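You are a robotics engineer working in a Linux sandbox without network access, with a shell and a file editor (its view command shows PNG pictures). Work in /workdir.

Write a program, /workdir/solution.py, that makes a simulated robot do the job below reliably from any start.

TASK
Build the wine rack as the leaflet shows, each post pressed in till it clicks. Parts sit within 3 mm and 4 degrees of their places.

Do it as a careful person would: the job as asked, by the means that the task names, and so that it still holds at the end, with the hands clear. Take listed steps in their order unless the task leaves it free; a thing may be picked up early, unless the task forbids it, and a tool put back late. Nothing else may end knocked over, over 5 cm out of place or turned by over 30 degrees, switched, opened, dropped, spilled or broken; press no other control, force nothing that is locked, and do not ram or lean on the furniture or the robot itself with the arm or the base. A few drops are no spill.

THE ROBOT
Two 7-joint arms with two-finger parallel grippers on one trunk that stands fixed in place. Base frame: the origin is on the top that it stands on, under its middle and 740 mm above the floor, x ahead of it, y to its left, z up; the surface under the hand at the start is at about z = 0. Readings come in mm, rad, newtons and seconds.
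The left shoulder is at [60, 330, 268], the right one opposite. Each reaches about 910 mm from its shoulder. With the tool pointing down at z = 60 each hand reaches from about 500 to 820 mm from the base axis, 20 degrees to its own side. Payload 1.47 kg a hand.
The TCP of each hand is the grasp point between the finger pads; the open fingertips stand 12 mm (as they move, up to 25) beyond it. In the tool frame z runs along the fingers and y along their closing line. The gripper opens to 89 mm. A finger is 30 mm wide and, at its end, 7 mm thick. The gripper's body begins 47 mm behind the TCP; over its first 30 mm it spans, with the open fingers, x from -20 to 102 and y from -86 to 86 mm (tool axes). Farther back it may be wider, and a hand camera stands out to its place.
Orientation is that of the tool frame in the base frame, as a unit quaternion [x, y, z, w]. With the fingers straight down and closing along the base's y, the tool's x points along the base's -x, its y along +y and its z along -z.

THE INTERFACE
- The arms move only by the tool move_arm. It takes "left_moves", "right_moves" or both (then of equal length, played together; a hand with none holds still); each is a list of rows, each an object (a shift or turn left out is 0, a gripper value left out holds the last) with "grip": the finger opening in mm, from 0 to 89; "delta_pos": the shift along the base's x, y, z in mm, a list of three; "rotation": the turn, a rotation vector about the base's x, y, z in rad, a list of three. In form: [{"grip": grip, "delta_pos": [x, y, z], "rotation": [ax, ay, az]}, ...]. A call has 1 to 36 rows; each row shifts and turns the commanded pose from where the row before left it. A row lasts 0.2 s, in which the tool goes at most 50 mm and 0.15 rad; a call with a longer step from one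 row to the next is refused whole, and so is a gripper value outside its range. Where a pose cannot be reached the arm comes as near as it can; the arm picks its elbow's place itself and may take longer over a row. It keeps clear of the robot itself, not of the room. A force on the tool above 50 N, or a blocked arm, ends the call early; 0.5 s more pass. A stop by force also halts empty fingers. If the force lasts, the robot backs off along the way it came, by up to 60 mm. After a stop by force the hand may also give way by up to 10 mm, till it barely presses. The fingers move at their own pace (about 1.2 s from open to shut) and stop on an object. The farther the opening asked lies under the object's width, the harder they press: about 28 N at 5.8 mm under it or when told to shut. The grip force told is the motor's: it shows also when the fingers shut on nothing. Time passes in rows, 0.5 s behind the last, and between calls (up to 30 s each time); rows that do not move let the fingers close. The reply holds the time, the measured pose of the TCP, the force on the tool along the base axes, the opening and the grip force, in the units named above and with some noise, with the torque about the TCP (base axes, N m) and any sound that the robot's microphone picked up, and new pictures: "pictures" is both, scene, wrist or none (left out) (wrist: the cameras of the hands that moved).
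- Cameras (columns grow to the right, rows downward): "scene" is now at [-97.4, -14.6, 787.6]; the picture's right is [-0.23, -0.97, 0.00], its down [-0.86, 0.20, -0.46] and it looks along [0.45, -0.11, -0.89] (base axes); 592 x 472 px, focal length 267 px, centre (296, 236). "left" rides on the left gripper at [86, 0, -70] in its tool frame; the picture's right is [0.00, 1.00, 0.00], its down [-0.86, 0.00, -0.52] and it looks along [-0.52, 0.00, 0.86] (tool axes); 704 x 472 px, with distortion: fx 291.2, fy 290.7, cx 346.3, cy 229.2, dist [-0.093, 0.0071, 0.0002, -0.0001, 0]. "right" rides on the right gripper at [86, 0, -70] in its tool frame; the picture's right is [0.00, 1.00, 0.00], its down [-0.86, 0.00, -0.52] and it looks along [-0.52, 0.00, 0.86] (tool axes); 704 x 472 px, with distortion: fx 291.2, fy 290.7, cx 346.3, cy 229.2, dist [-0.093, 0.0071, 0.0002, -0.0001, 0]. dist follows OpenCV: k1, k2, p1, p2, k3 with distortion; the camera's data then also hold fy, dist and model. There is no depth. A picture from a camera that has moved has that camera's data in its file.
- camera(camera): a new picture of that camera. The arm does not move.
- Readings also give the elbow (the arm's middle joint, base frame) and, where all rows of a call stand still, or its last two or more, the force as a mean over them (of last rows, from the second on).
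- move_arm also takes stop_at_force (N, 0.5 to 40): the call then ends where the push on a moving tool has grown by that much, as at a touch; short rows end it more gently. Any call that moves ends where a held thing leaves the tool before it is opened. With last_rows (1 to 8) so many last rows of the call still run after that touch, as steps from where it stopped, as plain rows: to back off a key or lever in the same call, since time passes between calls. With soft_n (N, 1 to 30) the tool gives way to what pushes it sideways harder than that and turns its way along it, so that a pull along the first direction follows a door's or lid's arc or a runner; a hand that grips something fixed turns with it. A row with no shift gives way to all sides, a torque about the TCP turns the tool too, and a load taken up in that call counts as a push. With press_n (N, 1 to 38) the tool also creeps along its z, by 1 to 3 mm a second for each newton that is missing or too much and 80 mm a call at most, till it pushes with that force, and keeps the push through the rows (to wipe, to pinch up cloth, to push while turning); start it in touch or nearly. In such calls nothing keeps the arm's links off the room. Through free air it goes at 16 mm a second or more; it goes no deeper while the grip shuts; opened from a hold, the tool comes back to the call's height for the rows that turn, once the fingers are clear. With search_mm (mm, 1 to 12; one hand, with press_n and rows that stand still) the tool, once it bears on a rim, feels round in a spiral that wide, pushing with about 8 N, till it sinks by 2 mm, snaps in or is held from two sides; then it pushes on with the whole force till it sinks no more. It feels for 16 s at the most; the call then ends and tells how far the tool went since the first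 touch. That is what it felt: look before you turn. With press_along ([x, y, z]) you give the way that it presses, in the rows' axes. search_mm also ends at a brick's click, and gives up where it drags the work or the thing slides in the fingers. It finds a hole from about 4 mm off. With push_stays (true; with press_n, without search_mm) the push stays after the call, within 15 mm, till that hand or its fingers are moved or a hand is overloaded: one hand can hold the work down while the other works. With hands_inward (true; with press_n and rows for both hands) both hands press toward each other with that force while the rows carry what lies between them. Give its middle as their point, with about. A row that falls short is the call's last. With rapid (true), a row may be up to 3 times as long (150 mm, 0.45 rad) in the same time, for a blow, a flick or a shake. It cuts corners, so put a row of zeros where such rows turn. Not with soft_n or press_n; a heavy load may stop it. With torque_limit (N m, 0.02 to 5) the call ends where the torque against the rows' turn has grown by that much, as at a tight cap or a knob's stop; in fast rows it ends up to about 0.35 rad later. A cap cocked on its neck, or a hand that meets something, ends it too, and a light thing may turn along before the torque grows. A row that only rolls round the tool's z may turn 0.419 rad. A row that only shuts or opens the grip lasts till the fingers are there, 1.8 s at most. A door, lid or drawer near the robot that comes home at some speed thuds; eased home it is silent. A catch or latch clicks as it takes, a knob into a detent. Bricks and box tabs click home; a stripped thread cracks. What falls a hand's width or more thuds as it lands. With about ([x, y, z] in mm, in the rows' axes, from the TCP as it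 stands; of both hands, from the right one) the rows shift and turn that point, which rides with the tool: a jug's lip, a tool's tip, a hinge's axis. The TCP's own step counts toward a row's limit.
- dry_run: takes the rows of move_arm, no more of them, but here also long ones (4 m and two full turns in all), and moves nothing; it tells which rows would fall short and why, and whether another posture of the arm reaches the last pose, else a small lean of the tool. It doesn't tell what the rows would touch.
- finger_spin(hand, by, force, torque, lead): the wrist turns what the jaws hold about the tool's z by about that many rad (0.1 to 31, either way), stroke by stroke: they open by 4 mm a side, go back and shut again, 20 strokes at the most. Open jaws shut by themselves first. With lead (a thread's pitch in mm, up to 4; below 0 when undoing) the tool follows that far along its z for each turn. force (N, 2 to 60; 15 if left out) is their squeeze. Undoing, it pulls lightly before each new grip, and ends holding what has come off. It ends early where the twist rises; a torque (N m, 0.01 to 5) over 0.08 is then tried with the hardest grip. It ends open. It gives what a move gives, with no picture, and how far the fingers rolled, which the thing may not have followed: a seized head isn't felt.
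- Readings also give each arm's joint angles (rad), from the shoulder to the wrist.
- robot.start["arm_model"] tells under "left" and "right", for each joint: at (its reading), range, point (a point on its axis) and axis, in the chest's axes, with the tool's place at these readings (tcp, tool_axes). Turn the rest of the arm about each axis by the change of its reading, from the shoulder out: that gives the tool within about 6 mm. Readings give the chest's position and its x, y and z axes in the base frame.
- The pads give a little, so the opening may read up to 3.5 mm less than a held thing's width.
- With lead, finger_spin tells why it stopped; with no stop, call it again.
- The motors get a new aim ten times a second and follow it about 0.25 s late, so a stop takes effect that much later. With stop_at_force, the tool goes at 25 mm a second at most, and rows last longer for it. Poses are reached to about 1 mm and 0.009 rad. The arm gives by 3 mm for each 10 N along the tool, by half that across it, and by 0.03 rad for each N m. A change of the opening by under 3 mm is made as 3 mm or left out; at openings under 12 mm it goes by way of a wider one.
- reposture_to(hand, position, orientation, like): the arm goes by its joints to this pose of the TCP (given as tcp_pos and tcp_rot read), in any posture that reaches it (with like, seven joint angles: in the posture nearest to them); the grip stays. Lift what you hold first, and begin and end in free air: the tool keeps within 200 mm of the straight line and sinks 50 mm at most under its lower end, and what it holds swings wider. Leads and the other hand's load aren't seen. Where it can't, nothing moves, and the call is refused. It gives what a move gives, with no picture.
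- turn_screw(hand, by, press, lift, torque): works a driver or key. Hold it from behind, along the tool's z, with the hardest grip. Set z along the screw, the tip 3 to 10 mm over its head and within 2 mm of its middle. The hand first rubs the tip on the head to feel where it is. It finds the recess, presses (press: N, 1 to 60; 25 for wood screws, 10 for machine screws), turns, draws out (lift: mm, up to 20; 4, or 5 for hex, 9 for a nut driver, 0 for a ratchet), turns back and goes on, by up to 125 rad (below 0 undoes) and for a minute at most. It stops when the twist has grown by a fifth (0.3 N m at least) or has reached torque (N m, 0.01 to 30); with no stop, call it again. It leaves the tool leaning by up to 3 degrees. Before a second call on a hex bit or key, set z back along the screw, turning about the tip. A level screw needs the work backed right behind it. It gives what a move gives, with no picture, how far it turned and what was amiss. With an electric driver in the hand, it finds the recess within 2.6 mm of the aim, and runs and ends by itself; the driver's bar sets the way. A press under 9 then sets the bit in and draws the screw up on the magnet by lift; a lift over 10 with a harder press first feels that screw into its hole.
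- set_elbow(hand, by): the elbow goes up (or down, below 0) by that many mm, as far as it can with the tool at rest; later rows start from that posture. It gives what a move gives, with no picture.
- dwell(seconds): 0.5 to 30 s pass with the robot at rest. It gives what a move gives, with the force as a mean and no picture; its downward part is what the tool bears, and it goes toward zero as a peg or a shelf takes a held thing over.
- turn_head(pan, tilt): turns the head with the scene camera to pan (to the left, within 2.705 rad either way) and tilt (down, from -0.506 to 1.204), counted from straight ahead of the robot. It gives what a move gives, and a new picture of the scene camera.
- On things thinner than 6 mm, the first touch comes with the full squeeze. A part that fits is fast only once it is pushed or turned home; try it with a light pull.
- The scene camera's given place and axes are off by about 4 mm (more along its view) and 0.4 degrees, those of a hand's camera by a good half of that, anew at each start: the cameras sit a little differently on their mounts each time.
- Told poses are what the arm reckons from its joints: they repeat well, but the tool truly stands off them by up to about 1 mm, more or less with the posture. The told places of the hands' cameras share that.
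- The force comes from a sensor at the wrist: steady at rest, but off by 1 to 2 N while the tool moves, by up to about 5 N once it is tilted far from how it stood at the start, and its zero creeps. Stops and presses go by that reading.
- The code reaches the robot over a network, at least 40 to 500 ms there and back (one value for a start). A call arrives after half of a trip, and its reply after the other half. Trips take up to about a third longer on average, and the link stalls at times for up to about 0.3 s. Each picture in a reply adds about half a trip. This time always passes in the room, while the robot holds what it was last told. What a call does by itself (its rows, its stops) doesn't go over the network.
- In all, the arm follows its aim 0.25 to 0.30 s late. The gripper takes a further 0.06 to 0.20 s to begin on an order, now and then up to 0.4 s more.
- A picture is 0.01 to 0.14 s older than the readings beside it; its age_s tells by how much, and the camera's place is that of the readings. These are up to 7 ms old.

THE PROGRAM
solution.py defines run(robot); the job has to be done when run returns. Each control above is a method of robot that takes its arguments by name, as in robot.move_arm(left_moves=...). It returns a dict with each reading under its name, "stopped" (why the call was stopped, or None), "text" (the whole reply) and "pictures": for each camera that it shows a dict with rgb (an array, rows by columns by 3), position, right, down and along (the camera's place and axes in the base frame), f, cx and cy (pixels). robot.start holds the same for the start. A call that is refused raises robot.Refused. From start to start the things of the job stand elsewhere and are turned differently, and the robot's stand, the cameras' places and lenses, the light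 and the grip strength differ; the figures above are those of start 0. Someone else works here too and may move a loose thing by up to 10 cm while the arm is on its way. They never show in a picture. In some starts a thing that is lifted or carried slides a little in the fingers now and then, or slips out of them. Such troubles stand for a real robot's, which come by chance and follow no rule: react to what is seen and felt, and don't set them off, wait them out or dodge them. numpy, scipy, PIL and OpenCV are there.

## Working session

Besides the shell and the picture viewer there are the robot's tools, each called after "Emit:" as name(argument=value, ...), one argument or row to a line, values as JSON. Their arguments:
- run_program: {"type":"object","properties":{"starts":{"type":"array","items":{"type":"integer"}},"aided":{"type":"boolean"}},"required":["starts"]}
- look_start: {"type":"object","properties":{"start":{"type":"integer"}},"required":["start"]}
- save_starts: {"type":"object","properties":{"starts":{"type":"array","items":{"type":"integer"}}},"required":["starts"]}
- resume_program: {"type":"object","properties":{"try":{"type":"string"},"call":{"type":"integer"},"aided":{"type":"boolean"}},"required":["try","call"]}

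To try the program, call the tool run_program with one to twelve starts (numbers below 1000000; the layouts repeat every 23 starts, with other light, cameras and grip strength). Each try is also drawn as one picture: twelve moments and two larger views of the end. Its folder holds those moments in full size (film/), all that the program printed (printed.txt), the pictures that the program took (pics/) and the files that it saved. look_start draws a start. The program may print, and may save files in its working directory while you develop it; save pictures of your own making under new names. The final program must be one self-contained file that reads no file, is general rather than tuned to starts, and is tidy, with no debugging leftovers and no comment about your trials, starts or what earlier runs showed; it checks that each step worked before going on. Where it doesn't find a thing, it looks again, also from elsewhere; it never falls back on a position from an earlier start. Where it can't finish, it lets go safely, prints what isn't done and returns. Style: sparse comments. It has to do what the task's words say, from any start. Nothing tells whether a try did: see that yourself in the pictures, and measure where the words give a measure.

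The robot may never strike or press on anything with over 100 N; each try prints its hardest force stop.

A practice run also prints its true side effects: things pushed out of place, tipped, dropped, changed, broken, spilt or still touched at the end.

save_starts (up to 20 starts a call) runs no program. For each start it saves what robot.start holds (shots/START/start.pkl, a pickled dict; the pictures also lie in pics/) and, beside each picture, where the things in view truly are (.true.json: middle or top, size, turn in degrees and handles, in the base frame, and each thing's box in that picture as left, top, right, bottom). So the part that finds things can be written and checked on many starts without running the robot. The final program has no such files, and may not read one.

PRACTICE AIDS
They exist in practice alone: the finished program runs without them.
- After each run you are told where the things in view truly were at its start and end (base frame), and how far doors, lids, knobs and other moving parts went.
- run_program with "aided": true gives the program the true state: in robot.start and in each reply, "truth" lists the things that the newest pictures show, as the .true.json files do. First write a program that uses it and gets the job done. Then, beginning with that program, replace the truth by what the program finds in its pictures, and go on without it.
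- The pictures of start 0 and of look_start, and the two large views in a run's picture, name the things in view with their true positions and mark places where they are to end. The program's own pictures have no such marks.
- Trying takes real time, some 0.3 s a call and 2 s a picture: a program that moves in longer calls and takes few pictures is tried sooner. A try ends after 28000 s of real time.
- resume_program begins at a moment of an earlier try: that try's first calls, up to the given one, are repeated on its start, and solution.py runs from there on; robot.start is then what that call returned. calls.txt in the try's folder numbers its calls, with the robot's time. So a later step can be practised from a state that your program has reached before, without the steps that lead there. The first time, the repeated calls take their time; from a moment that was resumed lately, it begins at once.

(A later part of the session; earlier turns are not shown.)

Emit:
run_program(
  starts=[241,242,243,244,245,246,247,248,249,250,251,252],
)

```text
start 241: the program ran to its end; ended at 685 s after 437 calls; force stops 0; side effects: none; picture: runs/040_start241/film.png
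truly, at the start (base frame, mm): wine rack base middle [405.0, 136.0, 18.0], turned 92.0 degrees; neck rail middle [292.0, 316.0, 18.0], turned -176.0 degrees; bottle rail middle [248.0, 13.0, 18.0], turned -91.0 degrees; neck rail middle [288.0, 397.0, 18.0], turned -9.0 degrees; bottle rail middle [134.0, -98.0, 18.0], turned 110.0 degrees; neck rail middle [315.0, 466.0, 18.0], turned -2.0 degrees; bottle rail middle [502.0, -281.0, 18.0], turned -85.0 degrees; top bar middle [354.0, 693.0, 16.0], turned 91.0 degrees; top bar middle [306.0, -364.0, 16.0], turned 100.0 degrees; rack post middle [245.0, 535.0, 51.0], turned -90.0 degrees; rack post middle [310.0, 535.0, 51.0], turned -90.0 degrees; rack post middle [245.0, -215.0, 51.0], turned -90.0 degrees; rack post middle [310.0, -215.0, 51.0], turned -90.0 degrees; rack post middle [375.0, 535.0, 51.0], turned -90.0 degrees; rack post middle [440.0, 535.0, 51.0], turned -90.0 degrees; rack post middle [375.0, -215.0, 51.0], turned -90.0 degrees
truly, at the end (base frame, mm): wine rack base middle [406.0, 130.0, 18.0], turned 89.0 degrees; neck rail middle [471.0, 129.0, 40.0], turned 89.0 degrees; bottle rail middle [341.0, 131.0, 40.0], turned -91.0 degrees; neck rail middle [471.0, 129.0, 142.0], turned -91.0 degrees; bottle rail middle [341.0, 131.0, 142.0], turned 89.0 degrees; neck rail middle [471.0, 129.0, 244.0], turned -91.0 degrees; bottle rail middle [341.0, 132.0, 244.0], turned -91.0 degrees; top bar middle [404.0, 21.0, 264.0], turned 89.0 degrees; top bar middle [407.0, 240.0, 264.0], turned -91.0 degrees; rack post middle [340.0, 21.0, 91.0], turned -88.0 degrees; rack post middle [343.0, 241.0, 193.0], turned -25.0 degrees; rack post middle [472.0, 239.0, 193.0], turned -14.0 degrees; rack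 post middle [342.0, 241.0, 91.0], turned -146.0 degrees; rack post middle [339.0, 21.0, 193.0], turned -75.0 degrees
The wine rack is built.

start 242: the program ran to its end; ended at 1008 s after 652 calls; force stops 0; side effects: none; picture: runs/040_start242/film.png
truly, at the start (base frame, mm): wine rack base middle [462.0, 7.0, 18.0], turned 2.0 degrees; neck rail middle [442.0, 142.0, 18.0], turned 175.0 degrees; bottle rail middle [365.0, -201.0, 18.0], turned -19.0 degrees; neck rail middle [486.0, 205.0, 18.0], turned -173.0 degrees; bottle rail middle [386.0, -329.0, 18.0], turned -8.0 degrees; neck rail middle [390.0, 275.0, 18.0], turned -178.0 degrees; bottle rail middle [176.0, -125.0, 18.0], turned 105.0 degrees; top bar middle [141.0, 54.0, 16.0], turned -68.0 degrees; top bar middle [144.0, -484.0, 16.0], turned 165.0 degrees; rack post middle [245.0, 335.0, 51.0], turned -90.0 degrees; rack post middle [310.0, 335.0, 51.0], turned -90.0 degrees; rack post middle [245.0, -415.0, 51.0], turned -90.0 degrees; rack post middle [310.0, -415.0, 51.0], turned -90.0 degrees; rack post middle [375.0, 335.0, 51.0], turned -90.0 degrees; rack post middle [440.0, 335.0, 51.0], turned -90.0 degrees; rack post middle [375.0, -415.0, 51.0], turned -90.0 degrees
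truly, at the end (base frame, mm): wine rack base middle [460.0, 7.0, 18.0], turned 2.0 degrees; neck rail middle [462.0, -58.0, 40.0], turned -178.0 degrees; bottle rail middle [458.0, 73.0, 40.0], turned 2.0 degrees; neck rail middle [462.0, -58.0, 142.0], turned -178.0 degrees; bottle rail middle [458.0, 72.0, 142.0], turned 2.0 degrees; neck rail middle [461.0, -58.0, 244.0], turned -179.0 degrees; bottle rail middle [457.0, 72.0, 244.0], turned -179.0 degrees; top bar middle [349.0, 4.0, 264.0], turned 2.0 degrees; top bar middle [569.0, 10.0, 264.0], turned 2.0 degrees; rack post middle [348.0, 70.0, 193.0], turned -76.0 degrees; rack post middle [352.0, -61.0, 91.0], turned -161.0 degrees; rack post middle [348.0, 69.0, 91.0], turned -147.0 degrees; rack post middle [352.0, -61.0, 193.0], turned -39.0 degrees
Setback: the bottle rail slipped out of the left hand.
Setback: the bottle rail slipped out of the right hand.
Setback: the bottle rail slipped out of the right hand.
Setback: the bottle rail lay too near the rack.
The wine rack is built.

start 243: the program ran to its end; ended at 910 s after 605 calls; force stops 0; side effects: none; picture: runs/040_start243/film.png
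truly, at the start (base frame, mm): wine rack base middle [426.0, -10.0, 18.0], turned 84.0 degrees; neck rail middle [240.0, 445.0, 18.0], turned 36.0 degrees; bottle rail middle [343.0, -215.0, 18.0], turned -12.0 degrees; neck rail middle [439.0, 223.0, 18.0], turned 152.0 degrees; bottle rail middle [332.0, -298.0, 18.0], turned 4.0 degrees; neck rail middle [194.0, 32.0, 18.0], turned -50.0 degrees; bottle rail middle [357.0, -353.0, 18.0], turned -5.0 degrees; top bar middle [454.0, 464.0, 16.0], turned -112.0 degrees; top bar middle [327.0, -570.0, 11.0], turned 121.0 degrees; rack post middle [245.0, 335.0, 51.0], turned -90.0 degrees; rack post middle [310.0, 335.0, 51.0], turned -90.0 degrees; rack post middle [245.0, -415.0, 51.0], turned -90.0 degrees; rack post middle [310.0, -415.0, 51.0], turned -90.0 degrees; rack post middle [375.0, 335.0, 51.0], turned -90.0 degrees; rack post middle [440.0, 335.0, 51.0], turned -90.0 degrees; rack post middle [375.0, -415.0, 51.0], turned -90.0 degrees
truly, at the end (base frame, mm): wine rack base middle [426.0, -10.0, 18.0], turned 84.0 degrees; neck rail middle [491.0, -17.0, 142.0], turned 84.0 degrees; bottle rail middle [361.0, -4.0, 40.0], turned 84.0 degrees; neck rail middle [491.0, -17.0, 40.0], turned 84.0 degrees; bottle rail middle [361.0, -4.0, 142.0], turned 84.0 degrees; neck rail middle [491.0, -17.0, 244.0], turned 84.0 degrees; bottle rail middle [361.0, -3.0, 244.0], turned 84.0 degrees; top bar middle [438.0, 99.0, 264.0], turned 83.0 degrees; top bar middle [414.0, -120.0, 264.0], turned 84.0 degrees; rack post middle [503.0, 92.0, 193.0], turned -138.0 degrees; rack post middle [479.0, -127.0, 193.0], turned -130.0 degrees; rack post middle [372.0, 106.0, 193.0], turned -21.0 degrees; rack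 post middle [503.0, 92.0, 91.0], turned -24.0 degrees; rack post middle [373.0, 106.0, 91.0], turned -150.0 degrees; rack post middle [350.0, -113.0, 193.0], turned -121.0 degrees; rack post middle [350.0, -113.0, 91.0], turned -75.0 degrees
Setback: the neck rail slipped out of the right hand.
The wine rack is built.

start 244: the program ran to its end; ended at 804 s after 539 calls; force stops 0; side effects: none; picture: runs/040_start244/film.png
truly, at the start (base frame, mm): wine rack base middle [339.0, 108.0, 18.0], turned -87.0 degrees; neck rail middle [138.0, 80.0, 18.0], turned -95.0 degrees; bottle rail middle [335.0, -65.0, 18.0], turned 1.0 degrees; neck rail middle [269.0, 344.0, 18.0], turned 23.0 degrees; bottle rail middle [520.0, -190.0, 18.0], turned 89.0 degrees; neck rail middle [341.0, 640.0, 18.0], turned 4.0 degrees; bottle rail middle [88.0, -168.0, 18.0], turned -153.0 degrees; top bar middle [343.0, 545.0, 20.0], turned -90.0 degrees; top bar middle [360.0, -435.0, 16.0], turned 48.0 degrees; rack post middle [245.0, 485.0, 51.0], turned -90.0 degrees; rack post middle [310.0, 485.0, 51.0], turned -90.0 degrees; rack post middle [245.0, -265.0, 51.0], turned -90.0 degrees; rack post middle [310.0, -265.0, 51.0], turned -90.0 degrees; rack post middle [375.0, 485.0, 51.0], turned -90.0 degrees; rack post middle [440.0, 485.0, 51.0], turned -90.0 degrees; rack post middle [375.0, -265.0, 51.0], turned -90.0 degrees
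truly, at the end (base frame, mm): wine rack base middle [339.0, 108.0, 18.0], turned -87.0 degrees; neck rail middle [403.0, 112.0, 40.0], turned -87.0 degrees; bottle rail middle [274.0, 104.0, 40.0], turned 93.0 degrees; neck rail middle [403.0, 112.0, 142.0], turned 93.0 degrees; bottle rail middle [274.0, 104.0, 142.0], turned 93.0 degrees; neck rail middle [403.0, 112.0, 244.0], turned -87.0 degrees; bottle rail middle [274.0, 104.0, 244.0], turned 93.0 degrees; top bar middle [345.0, -2.0, 264.0], turned -87.0 degrees; top bar middle [332.0, 218.0, 264.0], turned -87.0 degrees; rack post middle [267.0, 213.0, 193.0], turned -166.0 degrees; rack post middle [268.0, 214.0, 91.0], turned -12.0 degrees; rack post middle [397.0, 222.0, 193.0], turned -136.0 degrees; rack post middle [280.0, -6.0, 193.0], turned -165.0 degrees; rack post middle [280.0, -6.0, 91.0], turned -61.0 degrees
The wine rack is built.

start 245: the program ran to its end; ended at 1020 s after 666 calls; force stops 0; side effects: none; picture: runs/040_start245/film.png
truly, at the start (base frame, mm): wine rack base middle [347.0, 173.0, 18.0], turned 96.0 degrees; neck rail middle [145.0, 117.0, 18.0], turned -84.0 degrees; bottle rail middle [277.0, -52.0, 18.0], turned 3.0 degrees; neck rail middle [346.0, 375.0, 18.0], turned 1.0 degrees; bottle rail middle [253.0, -418.0, 18.0], turned -174.0 degrees; neck rail middle [279.0, 417.0, 18.0], turned 0.0 degrees; bottle rail middle [308.0, -149.0, 18.0], turned 178.0 degrees; top bar middle [385.0, 564.0, 20.0], turned 81.0 degrees; top bar middle [292.0, -325.0, 20.0], turned -90.0 degrees; rack post middle [195.0, 485.0, 51.0], turned -90.0 degrees; rack post middle [260.0, 485.0, 51.0], turned -90.0 degrees; rack post middle [195.0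, -265.0, 51.0], turned -90.0 degrees; rack post middle [260.0, -265.0, 51.0], turned -90.0 degrees; rack post middle [325.0, 485.0, 51.0], turned -90.0 degrees; rack post middle [390.0, 485.0, 51.0], turned -90.0 degrees; rack post middle [325.0, -265.0, 51.0], turned -90.0 degrees
truly, at the end (base frame, mm): wine rack base middle [347.0, 173.0, 18.0], turned 96.0 degrees; neck rail middle [411.0, 180.0, 40.0], turned -84.0 degrees; bottle rail middle [282.0, 167.0, 40.0], turned -84.0 degrees; neck rail middle [412.0, 180.0, 142.0], turned -84.0 degrees; bottle rail middle [282.0, 167.0, 142.0], turned -84.0 degrees; neck rail middle [412.0, 180.0, 244.0], turned -84.0 degrees; bottle rail middle [283.0, 167.0, 244.0], turned -84.0 degrees; top bar middle [335.0, 283.0, 264.0], turned 96.0 degrees; top bar middle [359.0, 64.0, 264.0], turned -84.0 degrees; rack post middle [271.0, 276.0, 91.0], turned -149.0 degrees; rack post middle [271.0, 276.0, 193.0], turned -30.0 degrees; rack post middle [400.0, 289.0, 193.0], turned -52.0 degrees; rack post middle [423.0, 71.0, 91.0], turned -145.0 degrees; rack post middle [294.0, 57.0, 91.0], turned -156.0 degrees; rack post middle [424.0, 71.0, 193.0], turned -16.0 degrees; rack post middle [294.0, 57.0, 193.0], turned -19.0 degrees
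Setback: a top bar is not where it was.
Setback: the top bar can't be passed to the other hand.
Setback: the top bar can't be passed to the other hand.
Setback: the top bar can't be passed to the other hand.
Setback: the top bar can't be seated as it is held.
Setback: the hands met.
Setback: the hands met.
Setback: the left arm found no free way.
Setback: the hands met.
Setback: the hands met.
The wine rack is built.

start 246: the program ran to its end; ended at 641 s after 436 calls; force stops 0; side effects: none; picture: runs/040_start246/film.png
truly, at the start (base frame, mm): wine rack base middle [347.0, 60.0, 18.0], turned 110.0 degrees; neck rail middle [348.0, 256.0, 18.0], turned 1.0 degrees; bottle rail middle [350.0, -135.0, 18.0], turned 0.0 degrees; neck rail middle [398.0, 311.0, 18.0], turned -3.0 degrees; bottle rail middle [167.0, -190.0, 18.0], turned 0.0 degrees; neck rail middle [347.0, 368.0, 18.0], turned -6.0 degrees; bottle rail middle [327.0, -255.0, 18.0], turned -1.0 degrees; top bar middle [326.0, 588.0, 16.0], turned 82.0 degrees; top bar middle [314.0, -462.0, 16.0], turned -78.0 degrees; rack post middle [245.0, 435.0, 51.0], turned -90.0 degrees; rack post middle [310.0, 435.0, 51.0], turned -90.0 degrees; rack post middle [245.0, -315.0, 51.0], turned -90.0 degrees; rack post middle [310.0, -315.0, 51.0], turned -90.0 degrees; rack post middle [375.0, 435.0, 51.0], turned -90.0 degrees; rack post middle [440.0, 435.0, 51.0], turned -90.0 degrees; rack post middle [375.0, -315.0, 51.0], turned -90.0 degrees
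truly, at the end (base frame, mm): wine rack base middle [347.0, 60.0, 18.0], turned 110.0 degrees; neck rail middle [408.0, 81.0, 40.0], turned -71.0 degrees; bottle rail middle [285.0, 38.0, 40.0], turned -71.0 degrees; neck rail middle [408.0, 81.0, 142.0], turned 109.0 degrees; bottle rail middle [285.0, 38.0, 142.0], turned -71.0 degrees; neck rail middle [408.0, 81.0, 244.0], turned -71.0 degrees; bottle rail middle [285.0, 38.0, 244.0], turned 109.0 degrees; top bar middle [382.0, -44.0, 264.0], turned -71.0 degrees; top bar middle [310.0, 164.0, 264.0], turned 109.0 degrees; rack post middle [248.0, 142.0, 193.0], turned -174.0 degrees; rack post middle [249.0, 142.0, 91.0], turned -145.0 degrees; rack post middle [444.0, -23.0, 193.0], turned -58.0 degrees; rack post middle [371.0, 185.0, 91.0], turned -32.0 degrees; rack post middle [321.0, -65.0, 193.0], turned -133.0 degrees; rack post middle [371.0, 185.0, 193.0], turned -143.0 degrees; rack post middle [322.0, -65.0, 91.0], turned -45.0 degrees
The wine rack is built.

start 247: the program ran to its end; ended at 785 s after 463 calls; force stops 0; side effects: none; picture: runs/040_start247/film.png
truly, at the start (base frame, mm): wine rack base middle [290.0, 167.0, 18.0], turned -76.0 degrees; neck rail middle [356.0, 354.0, 18.0], turned 2.0 degrees; bottle rail middle [572.0, 206.0, 18.0], turned 142.0 degrees; neck rail middle [298.0, 459.0, 18.0], turned 1.0 degrees; bottle rail middle [382.0, -89.0, 18.0], turned 11.0 degrees; neck rail middle [324.0, 660.0, 18.0], turned 6.0 degrees; bottle rail middle [390.0, -361.0, 18.0], turned -23.0 degrees; top bar middle [358.0, 416.0, 16.0], turned 92.0 degrees; top bar middle [92.0, -107.0, 16.0], turned 174.0 degrees; rack post middle [310.0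, 535.0, 51.0], turned -90.0 degrees; rack post middle [245.0, -215.0, 51.0], turned -90.0 degrees; rack post middle [310.0, -215.0, 51.0], turned -90.0 degrees; rack post middle [375.0, 535.0, 51.0], turned -90.0 degrees; rack post middle [440.0, 535.0, 51.0], turned -90.0 degrees; rack post middle [375.0, -215.0, 51.0], turned -90.0 degrees; rack post middle [440.0, -215.0, 51.0], turned -90.0 degrees
truly, at the end (base frame, mm): wine rack base middle [286.0, 168.0, 18.0], turned -77.0 degrees; neck rail middle [349.0, 182.0, 40.0], turned -77.0 degrees; bottle rail middle [223.0, 153.0, 40.0], turned 103.0 degrees; neck rail middle [350.0, 182.0, 142.0], turned -77.0 degrees; bottle rail middle [223.0, 152.0, 142.0], turned 103.0 degrees; neck rail middle [350.0, 182.0, 244.0], turned -77.0 degrees; bottle rail middle [223.0, 152.0, 244.0], turned 103.0 degrees; top bar middle [311.0, 59.0, 264.0], turned 103.0 degrees; top bar middle [261.0, 274.0, 264.0], turned -77.0 degrees; rack post middle [248.0, 45.0, 91.0], turned 168.0 degrees; rack post middle [325.0, 290.0, 91.0], turned -135.0 degrees; rack post middle [198.0, 259.0, 193.0], turned -54.0 degrees; rack post middle [325.0, 289.0, 193.0], turned -20.0 degrees; rack post middle [374.0, 75.0, 91.0], turned -46.0 degrees; rack post middle [199.0, 260.0, 91.0], turned -140.0 degrees; rack post middle [248.0, 45.0, 193.0], turned -91.0 degrees
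Setback: the neck rail slipped out of the left hand.
The wine rack is built.

start 248: the program ran to its end; ended at 779 s after 535 calls; force stops 0; side effects: none; picture: runs/040_start248/film.png
truly, at the start (base frame, mm): wine rack base middle [299.0, -133.0, 18.0], turned -178.0 degrees; neck rail middle [561.0, 232.0, 18.0], turned 68.0 degrees; bottle rail middle [289.0, -310.0, 18.0], turned 177.0 degrees; neck rail middle [306.0, 156.0, 18.0], turned -9.0 degrees; bottle rail middle [355.0, -373.0, 18.0], turned -178.0 degrees; neck rail middle [212.0, 74.0, 18.0], turned 9.0 degrees; bottle rail middle [144.0, -460.0, 18.0], turned -173.0 degrees; top bar middle [552.0, 28.0, 16.0], turned -54.0 degrees; top bar middle [229.0, -654.0, 16.0], turned 116.0 degrees; rack post middle [245.0, 235.0, 51.0], turned -90.0 degrees; rack post middle [310.0, 235.0, 51.0], turned -90.0 degrees; rack post middle [245.0, -515.0, 51.0], turned -90.0 degrees; rack post middle [310.0, -515.0, 51.0], turned -90.0 degrees; rack post middle [375.0, 235.0, 51.0], turned -90.0 degrees; rack post middle [440.0, 235.0, 51.0], turned -90.0 degrees; rack post middle [375.0, -515.0, 51.0], turned -90.0 degrees
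truly, at the end (base frame, mm): wine rack base middle [298.0, -133.0, 18.0], turned -178.0 degrees; neck rail middle [301.0, -198.0, 40.0], turned 2.0 degrees; bottle rail middle [295.0, -68.0, 142.0], turned -178.0 degrees; neck rail middle [300.0, -198.0, 142.0], turned 2.0 degrees; bottle rail middle [296.0, -68.0, 40.0], turned -178.0 degrees; neck rail middle [300.0, -198.0, 244.0], turned -178.0 degrees; bottle rail middle [296.0, -68.0, 244.0], turned 2.0 degrees; top bar middle [407.0, -130.0, 264.0], turned 2.0 degrees; top bar middle [188.0, -137.0, 264.0], turned -178.0 degrees; rack post middle [405.0, -64.0, 193.0], turned -134.0 degrees; rack post middle [191.0, -202.0, 91.0], turned 173.0 degrees; rack post middle [186.0, -72.0, 91.0], turned -66.0 degrees; rack post middle [410.0, -195.0, 193.0], turned -46.0 degrees; rack post middle [410.0, -194.0, 91.0], turned -131.0 degrees; rack post middle [406.0, -64.0, 91.0], turned -122.0 degrees; rack post middle [185.0, -72.0, 193.0], turned 12.0 degrees
Setback: a neck rail is not where it was.
The wine rack is built.

start 249: the program ran to its end; ended at 607 s after 429 calls; force stops 0; side effects: none; picture: runs/040_start249/film.png
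truly, at the start (base frame, mm): wine rack base middle [309.0, 63.0, 18.0], turned 174.0 degrees; neck rail middle [511.0, 229.0, 18.0], turned -1.0 degrees; bottle rail middle [301.0, -96.0, 18.0], turned 12.0 degrees; neck rail middle [194.0, 231.0, 18.0], turned -2.0 degrees; bottle rail middle [199.0, -195.0, 18.0], turned 0.0 degrees; neck rail middle [400.0, 338.0, 18.0], turned 21.0 degrees; bottle rail middle [295.0, -242.0, 18.0], turned 0.0 degrees; top bar middle [293.0, 495.0, 20.0], turned -90.0 degrees; top bar middle [280.0, -458.0, 18.0], turned 147.0 degrees; rack post middle [195.0, 435.0, 51.0], turned -90.0 degrees; rack post middle [260.0, 435.0, 51.0], turned -90.0 degrees; rack post middle [195.0, -315.0, 51.0], turned -90.0 degrees; rack post middle [260.0, -315.0, 51.0], turned -90.0 degrees; rack post middle [325.0, 435.0, 51.0], turned -90.0 degrees; rack post middle [390.0, 435.0, 51.0], turned -90.0 degrees; rack post middle [325.0, -315.0, 51.0], turned -90.0 degrees
truly, at the end (base frame, mm): wine rack base middle [310.0, 63.0, 18.0], turned 174.0 degrees; neck rail middle [316.0, 128.0, 142.0], turned -6.0 degrees; bottle rail middle [303.0, -2.0, 40.0], turned -6.0 degrees; neck rail middle [316.0, 128.0, 40.0], turned -6.0 degrees; bottle rail middle [303.0, -2.0, 142.0], turned -6.0 degrees; neck rail middle [316.0, 127.0, 244.0], turned -6.0 degrees; bottle rail middle [303.0, -3.0, 244.0], turned -6.0 degrees; top bar middle [419.0, 51.0, 264.0], turned 174.0 degrees; top bar middle [200.0, 74.0, 264.0], turned -6.0 degrees; rack post middle [194.0, 9.0, 193.0], turned 171.0 degrees; rack post middle [206.0, 139.0, 193.0], turned -125.0 degrees; rack post middle [207.0, 139.0, 91.0], turned -63.0 degrees; rack post middle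 [194.0, 9.0, 91.0], turned -134.0 degrees; rack post middle [425.0, 116.0, 193.0], turned -157.0 degrees; rack post middle [413.0, -13.0, 91.0], turned -33.0 degrees; rack post middle [425.0, 116.0, 91.0], turned -47.0 degrees
The wine rack is built.

start 250: the program ran to its end; ended at 563 s after 431 calls; force stops 0; side effects: none; picture: runs/040_start250/film.png
truly, at the start (base frame, mm): wine rack base middle [293.0, -19.0, 18.0], turned -38.0 degrees; neck rail middle [532.0, 110.0, 18.0], turned 92.0 degrees; bottle rail middle [360.0, -222.0, 18.0], turned 0.0 degrees; neck rail middle [232.0, 224.0, 18.0], turned -1.0 degrees; bottle rail middle [334.0, -275.0, 18.0], turned 6.0 degrees; neck rail middle [374.0, 279.0, 18.0], turned 0.0 degrees; bottle rail middle [292.0, -340.0, 18.0], turned 5.0 degrees; top bar middle [343.0, 395.0, 20.0], turned -90.0 degrees; top bar middle [278.0, -578.0, 16.0], turned 76.0 degrees; rack post middle [245.0, 335.0, 51.0], turned -90.0 degrees; rack post middle [310.0, 335.0, 51.0], turned -90.0 degrees; rack post middle [310.0, -415.0, 51.0], turned -90.0 degrees; rack post middle [375.0, 335.0, 51.0], turned -90.0 degrees; rack post middle [440.0, 335.0, 51.0], turned -90.0 degrees; rack post middle [375.0, -415.0, 51.0], turned -90.0 degrees; rack post middle [440.0, -415.0, 51.0], turned -90.0 degrees
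truly, at the end (base frame, mm): wine rack base middle [293.0, -19.0, 18.0], turned -38.0 degrees; neck rail middle [332.0, 33.0, 142.0], turned -38.0 degrees; bottle rail middle [253.0, -70.0, 40.0], turned -38.0 degrees; neck rail middle [333.0, 33.0, 40.0], turned -38.0 degrees; bottle rail middle [253.0, -70.0, 142.0], turned -38.0 degrees; neck rail middle [332.0, 33.0, 244.0], turned -38.0 degrees; bottle rail middle [253.0, -70.0, 244.0], turned 142.0 degrees; top bar middle [205.0, 49.0, 264.0], turned 142.0 degrees; top bar middle [379.0, -85.0, 264.0], turned 142.0 degrees; rack post middle [166.0, -3.0, 91.0], turned -86.0 degrees; rack post middle [246.0, 100.0, 91.0], turned -170.0 degrees; rack post middle [166.0, -3.0, 193.0], turned 4.0 degrees; rack post middle [245.0, 100.0, 193.0], turned 157.0 degrees; rack post middle [420.0, -34.0, 91.0], turned -124.0 degrees; rack post middle [340.0, -137.0, 91.0], turned -160.0 degrees; rack post middle [340.0, -137.0, 193.0], turned -56.0 degrees
The wine rack is built.

start 251: the program ran to its end; ended at 818 s after 531 calls; force stops 0; side effects: none; picture: runs/040_start251/film.png
truly, at the start (base frame, mm): wine rack base middle [390.0, -133.0, 18.0], turned 66.0 degrees; neck rail middle [350.0, 55.0, 18.0], turned 0.0 degrees; bottle rail middle [515.0, -453.0, 18.0], turned 94.0 degrees; neck rail middle [126.0, 64.0, 18.0], turned 80.0 degrees; bottle rail middle [285.0, -415.0, 18.0], turned -15.0 degrees; neck rail middle [358.0, 171.0, 18.0], turned 1.0 degrees; bottle rail middle [327.0, -660.0, 18.0], turned 9.0 degrees; top bar middle [368.0, 110.0, 16.0], turned 77.0 degrees; top bar middle [342.0, -575.0, 20.0], turned -90.0 degrees; rack post middle [245.0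, 235.0, 51.0], turned -90.0 degrees; rack post middle [310.0, 235.0, 51.0], turned -90.0 degrees; rack post middle [245.0, -515.0, 51.0], turned -90.0 degrees; rack post middle [310.0, -515.0, 51.0], turned -90.0 degrees; rack post middle [375.0, 235.0, 51.0], turned -90.0 degrees; rack post middle [440.0, 235.0, 51.0], turned -90.0 degrees; rack post middle [375.0, -515.0, 51.0], turned -90.0 degrees
truly, at the end (base frame, mm): wine rack base middle [390.0, -132.0, 18.0], turned 66.0 degrees; neck rail middle [449.0, -159.0, 40.0], turned -114.0 degrees; bottle rail middle [330.0, -105.0, 40.0], turned -114.0 degrees; neck rail middle [448.0, -159.0, 142.0], turned 66.0 degrees; bottle rail middle [330.0, -105.0, 142.0], turned 66.0 degrees; neck rail middle [448.0, -159.0, 244.0], turned -114.0 degrees; bottle rail middle [329.0, -105.0, 244.0], turned 66.0 degrees; top bar middle [343.0, -232.0, 264.0], turned -114.0 degrees; top bar middle [433.0, -32.0, 264.0], turned -114.0 degrees; rack post middle [375.0, -5.0, 91.0], turned -106.0 degrees; rack post middle [375.0, -5.0, 193.0], turned 66.0 degrees; rack post middle [494.0, -59.0, 193.0], turned -25.0 degrees; rack post middle [285.0, -205.0, 91.0], turned -143.0 degrees; rack post middle [285.0, -205.0, 193.0], turned -48.0 degrees; leaflet middle [656.0, -440.0, 133.0], turned -90.0 degrees
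Setback: the bottle rail slipped out of the right hand.
Setback: the top bar slipped out of the right hand.
The wine rack is built.

start 252: the program ran to its end; ended at 655 s after 450 calls; force stops 0; side effects: none; picture: runs/040_start252/film.png
truly, at the start (base frame, mm): wine rack base middle [246.0, 50.0, 18.0], turned -139.0 degrees; neck rail middle [178.0, 351.0, 18.0], turned -94.0 degrees; bottle rail middle [444.0, 52.0, 18.0], turned 86.0 degrees; neck rail middle [467.0, 256.0, 18.0], turned 0.0 degrees; bottle rail middle [351.0, -150.0, 18.0], turned -1.0 degrees; neck rail middle [560.0, 491.0, 18.0], turned -113.0 degrees; bottle rail middle [317.0, -214.0, 18.0], turned -1.0 degrees; top bar middle [227.0, 633.0, 16.0], turned 112.0 degrees; top bar middle [493.0, -319.0, 16.0], turned -9.0 degrees; rack post middle [245.0, 485.0, 51.0], turned -90.0 degrees; rack post middle [310.0, 485.0, 51.0], turned -90.0 degrees; rack post middle [245.0, -265.0, 51.0], turned -90.0 degrees; rack post middle [310.0, -265.0, 51.0], turned -90.0 degrees; rack post middle [375.0, 485.0, 51.0], turned -90.0 degrees; rack post middle [440.0, 485.0, 51.0], turned -90.0 degrees; rack post middle [375.0, -265.0, 51.0], turned -90.0 degrees
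truly, at the end (base frame, mm): wine rack base middle [246.0, 48.0, 18.0], turned -139.0 degrees; neck rail middle [289.0, 0.0, 142.0], turned -139.0 degrees; bottle rail middle [204.0, 97.0, 40.0], turned 41.0 degrees; neck rail middle [289.0, 0.0, 40.0], turned 41.0 degrees; bottle rail middle [204.0, 98.0, 142.0], turned 41.0 degrees; neck rail middle [289.0, -1.0, 244.0], turned -139.0 degrees; bottle rail middle [204.0, 98.0, 244.0], turned 41.0 degrees; top bar middle [164.0, -23.0, 264.0], turned 41.0 degrees; top bar middle [328.0, 121.0, 264.0], turned 41.0 degrees; rack post middle [286.0, 170.0, 91.0], turned 156.0 degrees; rack post middle [206.0, -72.0, 193.0], turned 177.0 degrees; rack post middle [372.0, 72.0, 91.0], turned -15.0 degrees; rack post middle [121.0, 25.0, 91.0], turned -107.0 degrees; rack post middle [121.0, 25.0, 193.0], turned 154.0 degrees; rack post middle [372.0, 72.0, 193.0], turned -150.0 degrees; rack post middle [206.0, -72.0, 91.0], turned -143.0 degrees
Setback: a neck rail is not where it was.
The wine rack is built.
```

```bash
cd /workdir; ls; wc -l solution.py; cat runs/040_start245/printed.txt; ls runs/040_start245; ls runs/040_start245/pics | wc -l
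```

```text
__pycache__
b.sh
pics
runs
shots
solution.py
src
src_v1
src_v10
src_v2
src_v3
src_v4
src_v5
src_v6
src_v7
src_v8
src_v9
start0
tmp
x.sh
2210 solution.py
Setback: a top bar is not where it was.
Setback: the top bar can't be passed to the other hand.
Setback: the top bar can't be passed to the other hand.
Setback: the top bar can't be passed to the other hand.
Setback: the top bar can't be seated as it is held.
Setback: the hands met.
Setback: the hands met.
Setback: the left arm found no free way.
Setback: the hands met.
Setback: the hands met.
The wine rack is built.
calls.txt
film
film.png
pics
printed.txt
solution.py
272
```

```bash
cd /workdir; cat src/i_build.py
```

```text
from h_plan import *  # DEV


# ---------------------------------------------------------------- building

FEET = {"post": [[0, 0, -POST_BODY / 2]], "top bar": [[-PEG_Y, 0, -2], [PEG_Y, 0, -2]],
        **{kind: [[-PEG_X, 0, -RAIL_HEIGHT / 2], [PEG_X, 0, -RAIL_HEIGHT / 2]] for kind in RAILS}}
HELD_FAST, HELD_LOOSELY = ([0.7, 0.4, 0.15], [0.002, 0.002, 0.003]), ([0.8, 0.4, 5], [0.006, 0.12, 0.006])
ASTRAY = ([5, 0.4, 5], [0.006, 0.12, 0.006])
TOP_TIER = 13
WHOLE_RACK = span((-126, 126), (-81, 81), (0, 265))[None]
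SETTLED = stiffness([1, 1, 0.05], [5e-4, 5e-4, 0.01])


def leaflet_steps():
    """Each part's kind and its pose on the base, in the order of building."""
    steps = []
    for tier in range(3):
        floor = 4 + tier * TIER
        steps += [(kind, frame([0, s * PEG_Y, floor + RAIL_HEIGHT / 2])) for s, kind in zip(SIGNS, RAILS)]
        if tier < 2:
            steps += [("post", frame([e * PEG_X, s * PEG_Y, floor + RAIL_HEIGHT + POST_BODY / 2])) for e in SIGNS for s in SIGNS]
    return steps + [("top bar", frame([e * PEG_X, 0, floor + RAIL_HEIGHT + 2]) @ turn(EZ, np.pi / 2)) for e in SIGNS]


def seated(kind, pose, seat):
    """Whether a part in this pose stands upright with its feet in their seats."""
    feet, seats = apply(pose, FEET[kind]), apply(seat, FEET[kind])
    off = min(feet - seats, feet[::-1] - seats, key=np.linalg.norm)
    return np.linalg.norm(off[:, :2], axis=1).max() < 4 and off[:, 2].max() < 5 and pose[2, 2] > math.cos(0.07)


class Builder(Planner):
    def __init__(self, robot):
        super().__init__(robot)
        self.steps, self.silent_posts = [("base", np.eye(4))] + leaflet_steps(), 0

    def bearers(self, number):
        """For each foot of a step's part: where it belongs on the base, and the step that put in what bears it."""
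        kind, place = self.steps[number]
        return [(foot, next(k for k in reversed(range(number)) if
                            (np.abs(apply(inverse(self.steps[k][1]), foot))[:2] < SHAPES[self.steps[k][0]].half[:2]).all()))
                for foot in apply(place, FEET[kind])]

    def seat(self, number):
        """Where a step's part comes to rest, given how the parts under it stand."""
        base, (kind, place) = self.rack[0].pose, self.steps[number]
        feet = np.array([apply(base, foot) for foot, _ in self.bearers(number)])
        found = np.array([apply(self.rack[k].pose @ inverse(self.steps[k][1]), foot) for foot, k in self.bearers(number)])
        angle = angle_about(EZ, feet[-1] - feet[0], found[-1] - found[0]) if len(feet) > 1 else 0.0
        share = 0.5 if kind in RAILS else 1.0  # a rail has play, so it is drawn toward its proper place
        return twisted(base @ place, share * np.r_[(found - feet).mean(0)[:2], 0, angle * EZ])

    def pick(self, part, hold):
        arm = hold.arm
        self.park(self.other(arm))
        self.grip(arm, hold.opening)
        self.travel(arm, hold.posture)
        grasp, out, start = inverse(part.pose) @ hold.tool, way_out(hold.tool), part.pose
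        above = max(highest(part.solids).max() + 10 - lowest(placed(hold.tool, gripper_solids(hold.opening))).min(), 20)
        for height in (HOVER, above):
            self.reach(arm, shifted(part.pose @ grasp, height * out), within=4)
            self.check_surroundings(part, self.look(arm))
            if np.linalg.norm(part.position - start[:3, 3]) > 25:
                raise Setback(f"the {part.kind} has moved")
        tool, obstacles = part.pose @ grasp, self.obstacles(arm, [part], parked=True)
        if elbow_room(tool[None], closing_hand(hold.grasp.width, hold.opening), obstacles)[0] < 1:
            raise Setback(f"there is no room for the fingers at the {part.kind}")
        if gap_between(arm.aim, shifted(tool, above * out))[0] > 1.5:
            self.reach(arm, shifted(tool, above * out))
        if self.move(arm, tool, 10, stop_at_force=6):
            self.lose(part)
            raise Setback(f"the fingers met something at the {part.kind}")
        if gap_between(arm.pose, tool)[0] > 1.5:
            self.reach(arm, tool)
        self.close_on(arm, part, hold, tool)
        self.move(arm, shifted(tool, 20 * out), 8)
        lifted = np.array([shifted(tool, height * out) for height in LIFTS])
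        self.move(arm, lifted[clearance(placed(lifted, arm.hand()), self.solids(), 12).argmax()], 25)
        self.see_in_hand(arm, self.look(arm))

    def drag(self, part, hold, way):
        """Draws a part along the table under the shut fingertips."""
        arm = hold.arm
        self.park(self.other(arm))
        self.grip(arm, 0)
        self.travel(arm, hold.posture)
        self.lose(part)
        self.reach(arm, shifted(hold.tool, 30 * EZ), within=3)
        if self.move(arm, shifted(hold.tool, -6 * EZ), 3, stop_at_force=3):
            self.rows(arm, [{}] * 9 + [{"delta_pos": (way / 27).tolist()}] * 27, press_n=6, press_along=[0, 0, -1])
        self.move(arm, shifted(arm.pose, HOVER * EZ), 30)

    def close_on(self, arm, part, hold, tool):
        self.grip(arm, 0)
        if not -3.5 < arm.opening - hold.grasp.width < 3:
            self.grip(arm, hold.opening)
            if not self.other(arm).held:
                self.lose(part)
            raise Setback(f"the fingers missed the {part.kind}")
        shift, spin = step_between(np.eye(4), inverse(tool) @ arm.pose)
        arm.take(part, hold.grasp._replace(pose=hold.grasp.pose @ frame(shift * [1, 0, 1]) @ turn(EY, spin[1])))

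    def check_surroundings(self, part, view):
        for other in self.loose():
            close = clearance(other.solids[None], placed(view.tool, span((-40, 40), (-50, 50), (0, 140))[None]), 60)[0] < 60
            if (other is part or close) and not self.confirm(other, [view]):
                self.lose(other)
                raise Setback(f"a {other.kind} is not where it was")

    def see_in_hand(self, arm, view):
        """Finds how the held part sits in the fingers, in case it has slid."""
        part, screens, axes = arm.held, self.screens(arm.held), view.tool[:3, :3]

        def fitted(start, freedom, reach, along=0):
            pose = view.tool @ start @ inverse(arm.grasp.pose) @ frame(along * EX)
            return Fit(part.shape, pose, [view], screens, stiffness(*freedom, axes), reach)

        def merit(fit):
            return fit.support * min(fit.seen / 35, 1)

        fast = fitted(np.eye(4), HELD_FAST, (2.0, 1.2, 0.8))
        fits = [fitted(np.eye(4), HELD_LOOSELY, (5.0, 3.0, 1.5, 0.8))]
        slide = slid_by(part.shape, fits[0].pose, [view], screens)
        if slide or max(merit(fast), merit(fits[0])) < 0.7:
            fits += [fitted(frame([x, 0, z]) @ turn(EY, angle), ASTRAY, (6.0, 3.0, 1.5, 0.8), along) for along in {0, slide}
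                     for x in (0, -10, 10) for z in (-9, 0, 9) for angle in (0, -0.12, 0.12, -0.3, 0.3)]
        slid = max(fits, key=merit)
        report("    in hand", show(inverse(view.tool) @ fast.pose @ arm.grasp.pose), fast.support, show(inverse(view.tool) @ slid.pose @ arm.grasp.pose), slid.support, slid.seen)  # DEV
        if max(merit(fast), merit(slid)) < 0.45:
            raise Setback(f"the {part.kind} can't be made out in the hand")
        if merit(slid) > merit(fast) + 0.08 * (not slide):
            report("    SLID")  # DEV
            arm.take(part, arm.grasp._replace(pose=inverse(slid.pose) @ view.tool))
        else:
            arm.take(part, arm.grasp, inverse(view.tool) @ fast.pose)

    def hand_over(self, giver, seat):
        part, taker = giver.held, self.other(giver)
        self.park(taker)
        meeting = self.plan_meeting(giver, part, giver.grasp, seat)
        if not meeting:
            raise Setback(f"the {part.kind} can't be passed to the other hand")
        give, take = meeting
        self.travel(giver, give.posture)
        self.reach(giver, give.tool, within=4)
        self.see_in_hand(giver, self.look(giver))
        self.grip(taker, take.opening)
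        self.travel(taker, take.posture)
        tool = part.pose @ take.grasp.pose
        self.reach(taker, tool @ frame(-50 * EZ), within=2)
        if self.move(taker, tool, 10, stop_at_force=6):
            raise Setback("the hands met")
        self.close_on(taker, part, take, tool)
        giver.held = None
        self.grip(giver, give.opening)
        self.move(giver, giver.aim @ frame(-70 * EZ), 20)
        self.park(giver)
        self.see_in_hand(taker, self.look(taker))

    def take_aim(self, arm, number):
        """Looks at the held part and at what is to bear it."""
        view = self.look(arm)
        self.see_in_hand(arm, view)
        if not self.follow_rack([view]):
            self.rack_in_doubt = True
            raise Setback("the rack is not where it was")
        for k in {k for _, k in self.bearers(number)} - {0}:
            bearer = self.rack[k]
            fit = Fit(bearer.shape, bearer.pose, [view], self.screens(bearer), SETTLED, (2.0, 1.0))
            report("    bearer", k, fit.pose[:3, 3] - bearer.position, fit.support, fit.seen)  # DEV
            if fit.seen > 25 and fit.support > LIKELY:
                bearer.pose = fit.pose

    def put_in(self, hold, number):
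        """Lowers the held part into its seat and lets go."""
        arm, part = hold.arm, hold.arm.held
        twist = inverse(self.seat(number)) @ hold.tool @ inverse(arm.grasp.pose)

        def tool(height):
            return shifted(self.seat(number) @ twist @ inverse(arm.in_hand), height * EZ)

        def height():
            return arm.pose[2, 3] - tool(0)[2, 3]

        def note(word):  # DEV
            report("    " + word, show(inverse(tool(0)) @ arm.pose), arm.force, self.sounds, self.text[:1] if "since" in str(self.text) else "")  # DEV

        self.travel(arm, hold.posture)
        for above in (60, PEG_LENGTH + 9):
            self.reach(arm, tool(above), within=4)
            self.take_aim(arm, number)
        self.reach(arm, tool(PEG_LENGTH + 3))
        self.move(arm, tool(-14), 3, stop_at_force=12)
        note("down")  # DEV
        for _ in FEET[part.kind]:  # a search may find one foot's hole only
            if 3.5 < height() < PEG_LENGTH + 3:
                self.rows(arm, [{}] * 3, press_n=14, search_mm=3, press_along=[0, 0, -1])
                note("search")  # DEV
        if not -10 < height() < 6:
            arm.shun(hold.posture)
            raise Setback(f"the {part.kind} didn't go in")
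        if part.kind not in RAILS:
            self.bear_down(arm, (20, 26))
            note("pressed")  # DEV
        part.pose = self.seat(number)
        self.let_go(arm, hold.opening)

    def bear_down(self, arm, forces):
        """Pushes straight down from a touch, with each of these forces in turn till something clicks."""
        touch, asked = arm.pose, 0.0
        for force in forces:
            if not self.clicked():
                asked += force - (arm.force[2] if asked else 0)
                self.move(arm, twisted(touch, arm.give(-asked * EZ)), 2)
                report("      bear", force, asked, np.concatenate(step_between(touch, arm.pose)), arm.force, self.sounds)  # DEV
        if asked:
            self.move(arm, arm.pose, 10)

    def let_go(self, arm, opening):
        arm.held = None
        self.grip(arm, opening)
        self.move(arm, shifted(arm.pose, 90 * way_out(arm.pose)), 30)

    def set_down(self, arm):
        """Puts what the hand holds on a free spot of the table."""
        part, (low, high) = arm.held, self.table[:, 1]
        self.park(self.other(arm))
        axes = [frame(spot, rot) for spot in lattice(np.arange(220, 520, 45), np.arange(low + 140, high - 140, 45), [0])
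                for rot in attitudes(8, (0, 90) if part.kind == "post" else (0,))]
        poses = np.array([pose for axis in axes for pose in resting_poses(part.kind, axis)])
        poses = poses[(poses @ arm.grasp.pose)[:, 2, 2] < -0.4]
        room = clearance(placed(poses, part.shape.solids), np.concatenate([self.solids(), self.scenery]), 60)
        merit = room - np.linalg.norm(poses[:, :3, 3] - part.position, axis=1) / 30
        best = np.argsort(-merit)[:min(120, (room > 8).sum())]
        for height in (0, 15):  # the fingertips may stand out under the part
            holds = ((self.hold(arm, part.kind, shifted(poses[k], height * EZ), arm.grasp), merit[k]) for k in best)
            holds = list(itertools.islice((pair for pair in holds if pair[0]), 20))
            if holds:
                break
        else:
            raise Setback(f"there is no place to put the {part.kind} down")
        hold, _ = min(holds, key=lambda pair: pair[0].cost - pair[1] / 12)
        self.travel(arm, hold.posture)
        self.reach(arm, shifted(hold.tool, 15 * EZ), within=3)
        self.move(arm, shifted(hold.tool, -(20 + height) * EZ), 3, stop_at_force=4)
        part.prior = LOOSE
        self.let_go(arm, hold.opening)

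    def press_on(self, part, foot, forces):
        """Presses with shut fingertips on the top of the part, over one of its feet."""
        spot = frame([foot[0], foot[1], part.shape.half[2]])
        for pitch in (0, 0.25, -0.25):
            grasp = Grasp(turn(EY, pitch) @ DOWNWARD @ frame(-fingertip(0) * EZ), 0, 0)
            holds = [self.hold(arm, "post", part.pose @ spot, grasp, [part]) for arm in self.arms]
            hold = min(filter(None, holds), key=lambda hold: hold.cost + 5 * hold.arm.is_parked(), default=None)
            if hold:
                break
        else:
            raise Setback(f"the top of the {part.kind} is out of reach")
        arm = hold.arm
        self.park(self.other(arm))
        self.travel(arm, hold.posture)
        self.grip(arm, 0)
        self.reach(arm, shifted(hold.tool, 18 * EZ))
        touched = self.move(arm, shifted(hold.tool, -10 * EZ), 3, stop_at_force=4)
        report("    thumb", show(inverse(hold.tool) @ arm.pose), arm.force, self.sounds)  # DEV
        if touched:
            self.bear_down(arm, forces)
        self.move(arm, shifted(hold.tool, 70 * EZ), 30)
        self.grip(arm, 44)
        if not touched:
            self.lose(part)
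            raise Setback(f"the {part.kind} is not where it was put")

    def sits(self, part, number):
        """Looks whether the part is in its seat, from more sides if one look leaves a doubt."""
        views = [self.look(min(self.arms, key=Arm.is_parked))]
        for last in (False, True):
            self.follow_rack(views)
            seat, screens = self.seat(number), self.screens(part)
            snug = Fit(part.shape, seat, views, screens, SETTLED, (2.0, 1.0))
            free = Fit(part.shape, seat, views, screens, stiffness(4, 0.05))
            report("    sits", show(inverse(self.rack[0].pose @ self.steps[number][1]) @ free.pose), free.support, snug.support, free.seen)  # DEV
            fits = snug.support > max(free.support - 0.05, CERTAIN) or free.support > CERTAIN and seated(part.kind, free.pose, seat)
            if fits and not slid_by(part.shape, seat, views, screens):
                part.pose = snug.pose
                return True
            views += [] if last else self.views_round(seat[:3, 3])
        return False

    def choose(self, kind, parts, seat):
        """The part to take next and the hold on it. One that the rack hems in is first drawn into the open."""
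        for _, group in itertools.groupby(sorted(parts, key=self.turn_of), self.turn_of):
            group = list(group)
            choice = self.plan_fetch(group, seat)
            if choice:
                return choice
            for part in group:
                drag = 0 < self.off_base(part.position) < 120 and self.plan_drag(part)
                if drag:
                    report("  drag", drag[0].arm.name, show(inverse(self.rack[0].pose) @ part.pose), show(inverse(self.rack[0].pose) @ drag[0].tool @ DOWNWARD), drag[1])  # DEV
                    self.drag(part, *drag)
                    raise Setback(f"the {kind} lay too near the rack")
        for part in parts:
            self.lose(part)
        raise Setback(f"no {kind} can be reached")

    def fetch(self, kind, parts, seat):
        part, hold = self.choose(kind, parts, seat)
        report("  pick", hold.arm.name, show(part.pose), "grasp", show(hold.grasp.pose @ DOWNWARD), hold.opening, hold.cost)  # DEV
        self.grudges.update({part: 1, (part, hold.arm): 0.5, (part, hold.arm, id(hold.grasp)): 1.5})
        self.sounds = []
        self.pick(part, hold)
        return hold.arm

    def bring(self, parts, number):
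        """Gets one of these parts into the step's seat, going on with the one in hand if there is one."""
        kind = self.steps[number][0]
        arm = self.busy_arm() or self.fetch(kind, parts, self.seat(number))
        part, hold = arm.held, self.seat_hold(arm, kind, self.seat(number), arm.grasp)
        if not hold:
            self.hand_over(arm, self.seat(number))
            arm = self.other(arm)
            hold = self.seat_hold(arm, kind, self.seat(number), arm.grasp)
        if not hold:
            raise Setback(f"the {kind} can't be seated as it is held")
        self.park(self.other(arm))
        self.put_in(hold, number)
        if not (kind == "post" and self.clicked() or self.sits(part, number)):
            self.lose(part)
            raise Setback(f"the {kind} doesn't sit")
        return part

    def clicked(self):
        return "snap" in self.sounds

    def add(self, number):
        kind = self.steps[number][0]
        parts = [part for part in self.loose() if part.kind == kind and self.suits(part, number)]
        there = [part for part in parts if seated(kind, part.pose, self.seat(number))]
        part = there[0] if there else self.bring(parts, number)
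        if kind == "top bar":
            for foot in FEET[kind]:
                self.press_on(part, foot, (20,))
        if kind != "post" or self.fasten(part, number):
            self.rack[number] = part

    def fasten(self, post, number):
        """Presses a post till it clicks; False if its rail proves to be the one without catches."""
        rail = self.rack[self.bearers(number)[0][1]]
        for _ in range(2):
            if not self.clicked():
                self.press_on(post, FEET["post"][0], (26, 34, 39, 43))
        if self.clicked():
            rail.catches = True
        elif rail.catches or any(other.kind == rail.kind and other.catches is False for other in self.parts):
            self.silent_posts += 1
        else:
            report("PLAIN", rail.kind)  # DEV
            rail.catches = False
        return rail.catches is not False

    def suits(self, part, number):
        return part.catches is not False or number >= TOP_TIER

    def next_step(self):
        """The first step still to do, passing over the posts of a rail that has to come off again."""
        return next(number for number in range(1, len(self.steps)) if number not in self.rack
                    and all(k in self.rack and self.suits(self.rack[k], k) for _, k in self.bearers(number)))

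    def advance(self):
        """Takes the next step. A rail in which no post clicks is rid of its post, put aside and kept for the top."""
        self.search()
        if not self.rack:
            raise Setback("the base is not to be seen")
        for arm in self.arms:
            arm.rest_turn = REST_TURNS[arm.hub_room(REST_TURNS, placed(self.rack[0].pose, WHOLE_RACK)).argmax()]
        for number, part in list(self.rack.items()):
            load = np.concatenate([NO_SOLIDS] + [other.solids for other in self.loose()])
            if not self.suits(part, number) and not self.busy_arm() and clearance(part.solids[None], load)[0] > 3:
                del self.rack[number]
        number = self.next_step()
        report("STEP", number, self.steps[number][0], "call", CALLS[0])  # DEV
        spares = [part for part in self.loose() if self.on_rack(part) and not self.suits(part, number)]
        arm = self.busy_arm()
        if arm and not self.suits(arm.held, number):
            self.set_down(arm)
        elif spares and not arm:
            self.set_down(self.fetch(spares[0].kind, spares[:1], spares[0].pose))
        else:
            self.add(number)

    def withdraw(self):
        for arm in self.arms:
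            if arm.pose[2, 3] < 340:
                self.move(arm, shifted(arm.pose, min(80, 380 - arm.pose[2, 3]) * way_out(arm.pose)), 25)

    def persist(self, action, attempts=12):
        """Tries an action till it works; a part that keeps failing is put down to be taken afresh."""
        for attempt in range(attempts):
            try:
                if attempt:
                    self.withdraw()
                if attempt in (3, 6, 9) and self.busy_arm():
                    self.set_down(self.busy_arm())
                action()
                return None
            except (Setback, self.robot.Refused) as setback:
                report("SETBACK", setback)  # DEV
                print(f"Setback: {setback}.")
                trouble = setback
        return trouble

    def clear_away(self):
        for arm in self.arms:
            if arm.held:
                self.set_down(arm)
        for arm in sorted(self.arms, key=Arm.is_parked):
            self.park(arm)

    def build(self):
        trouble = self.persist(self.survey, attempts=3)
        while not trouble and len(self.rack) < len(self.steps):
            trouble = self.persist(self.advance)
        if trouble:
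            left = collections.Counter(kind for number, (kind, _) in enumerate(self.steps) if number and number not in self.rack)
            print(f"Not done, as {trouble}. Still to be put in:", ", ".join(f"{n} x {kind}" for kind, n in left.items()))
            self.withdraw()
        if self.persist(self.clear_away, attempts=3):
            print("Not done: the hands could not be taken back to their rest.")
        elif self.silent_posts:
            print(f"Not done: {self.silent_posts} of the posts stand in their holes but did not click.")
        elif not trouble:
            print("The wine rack is built.")


def run(robot):
    Builder(robot).build()
```

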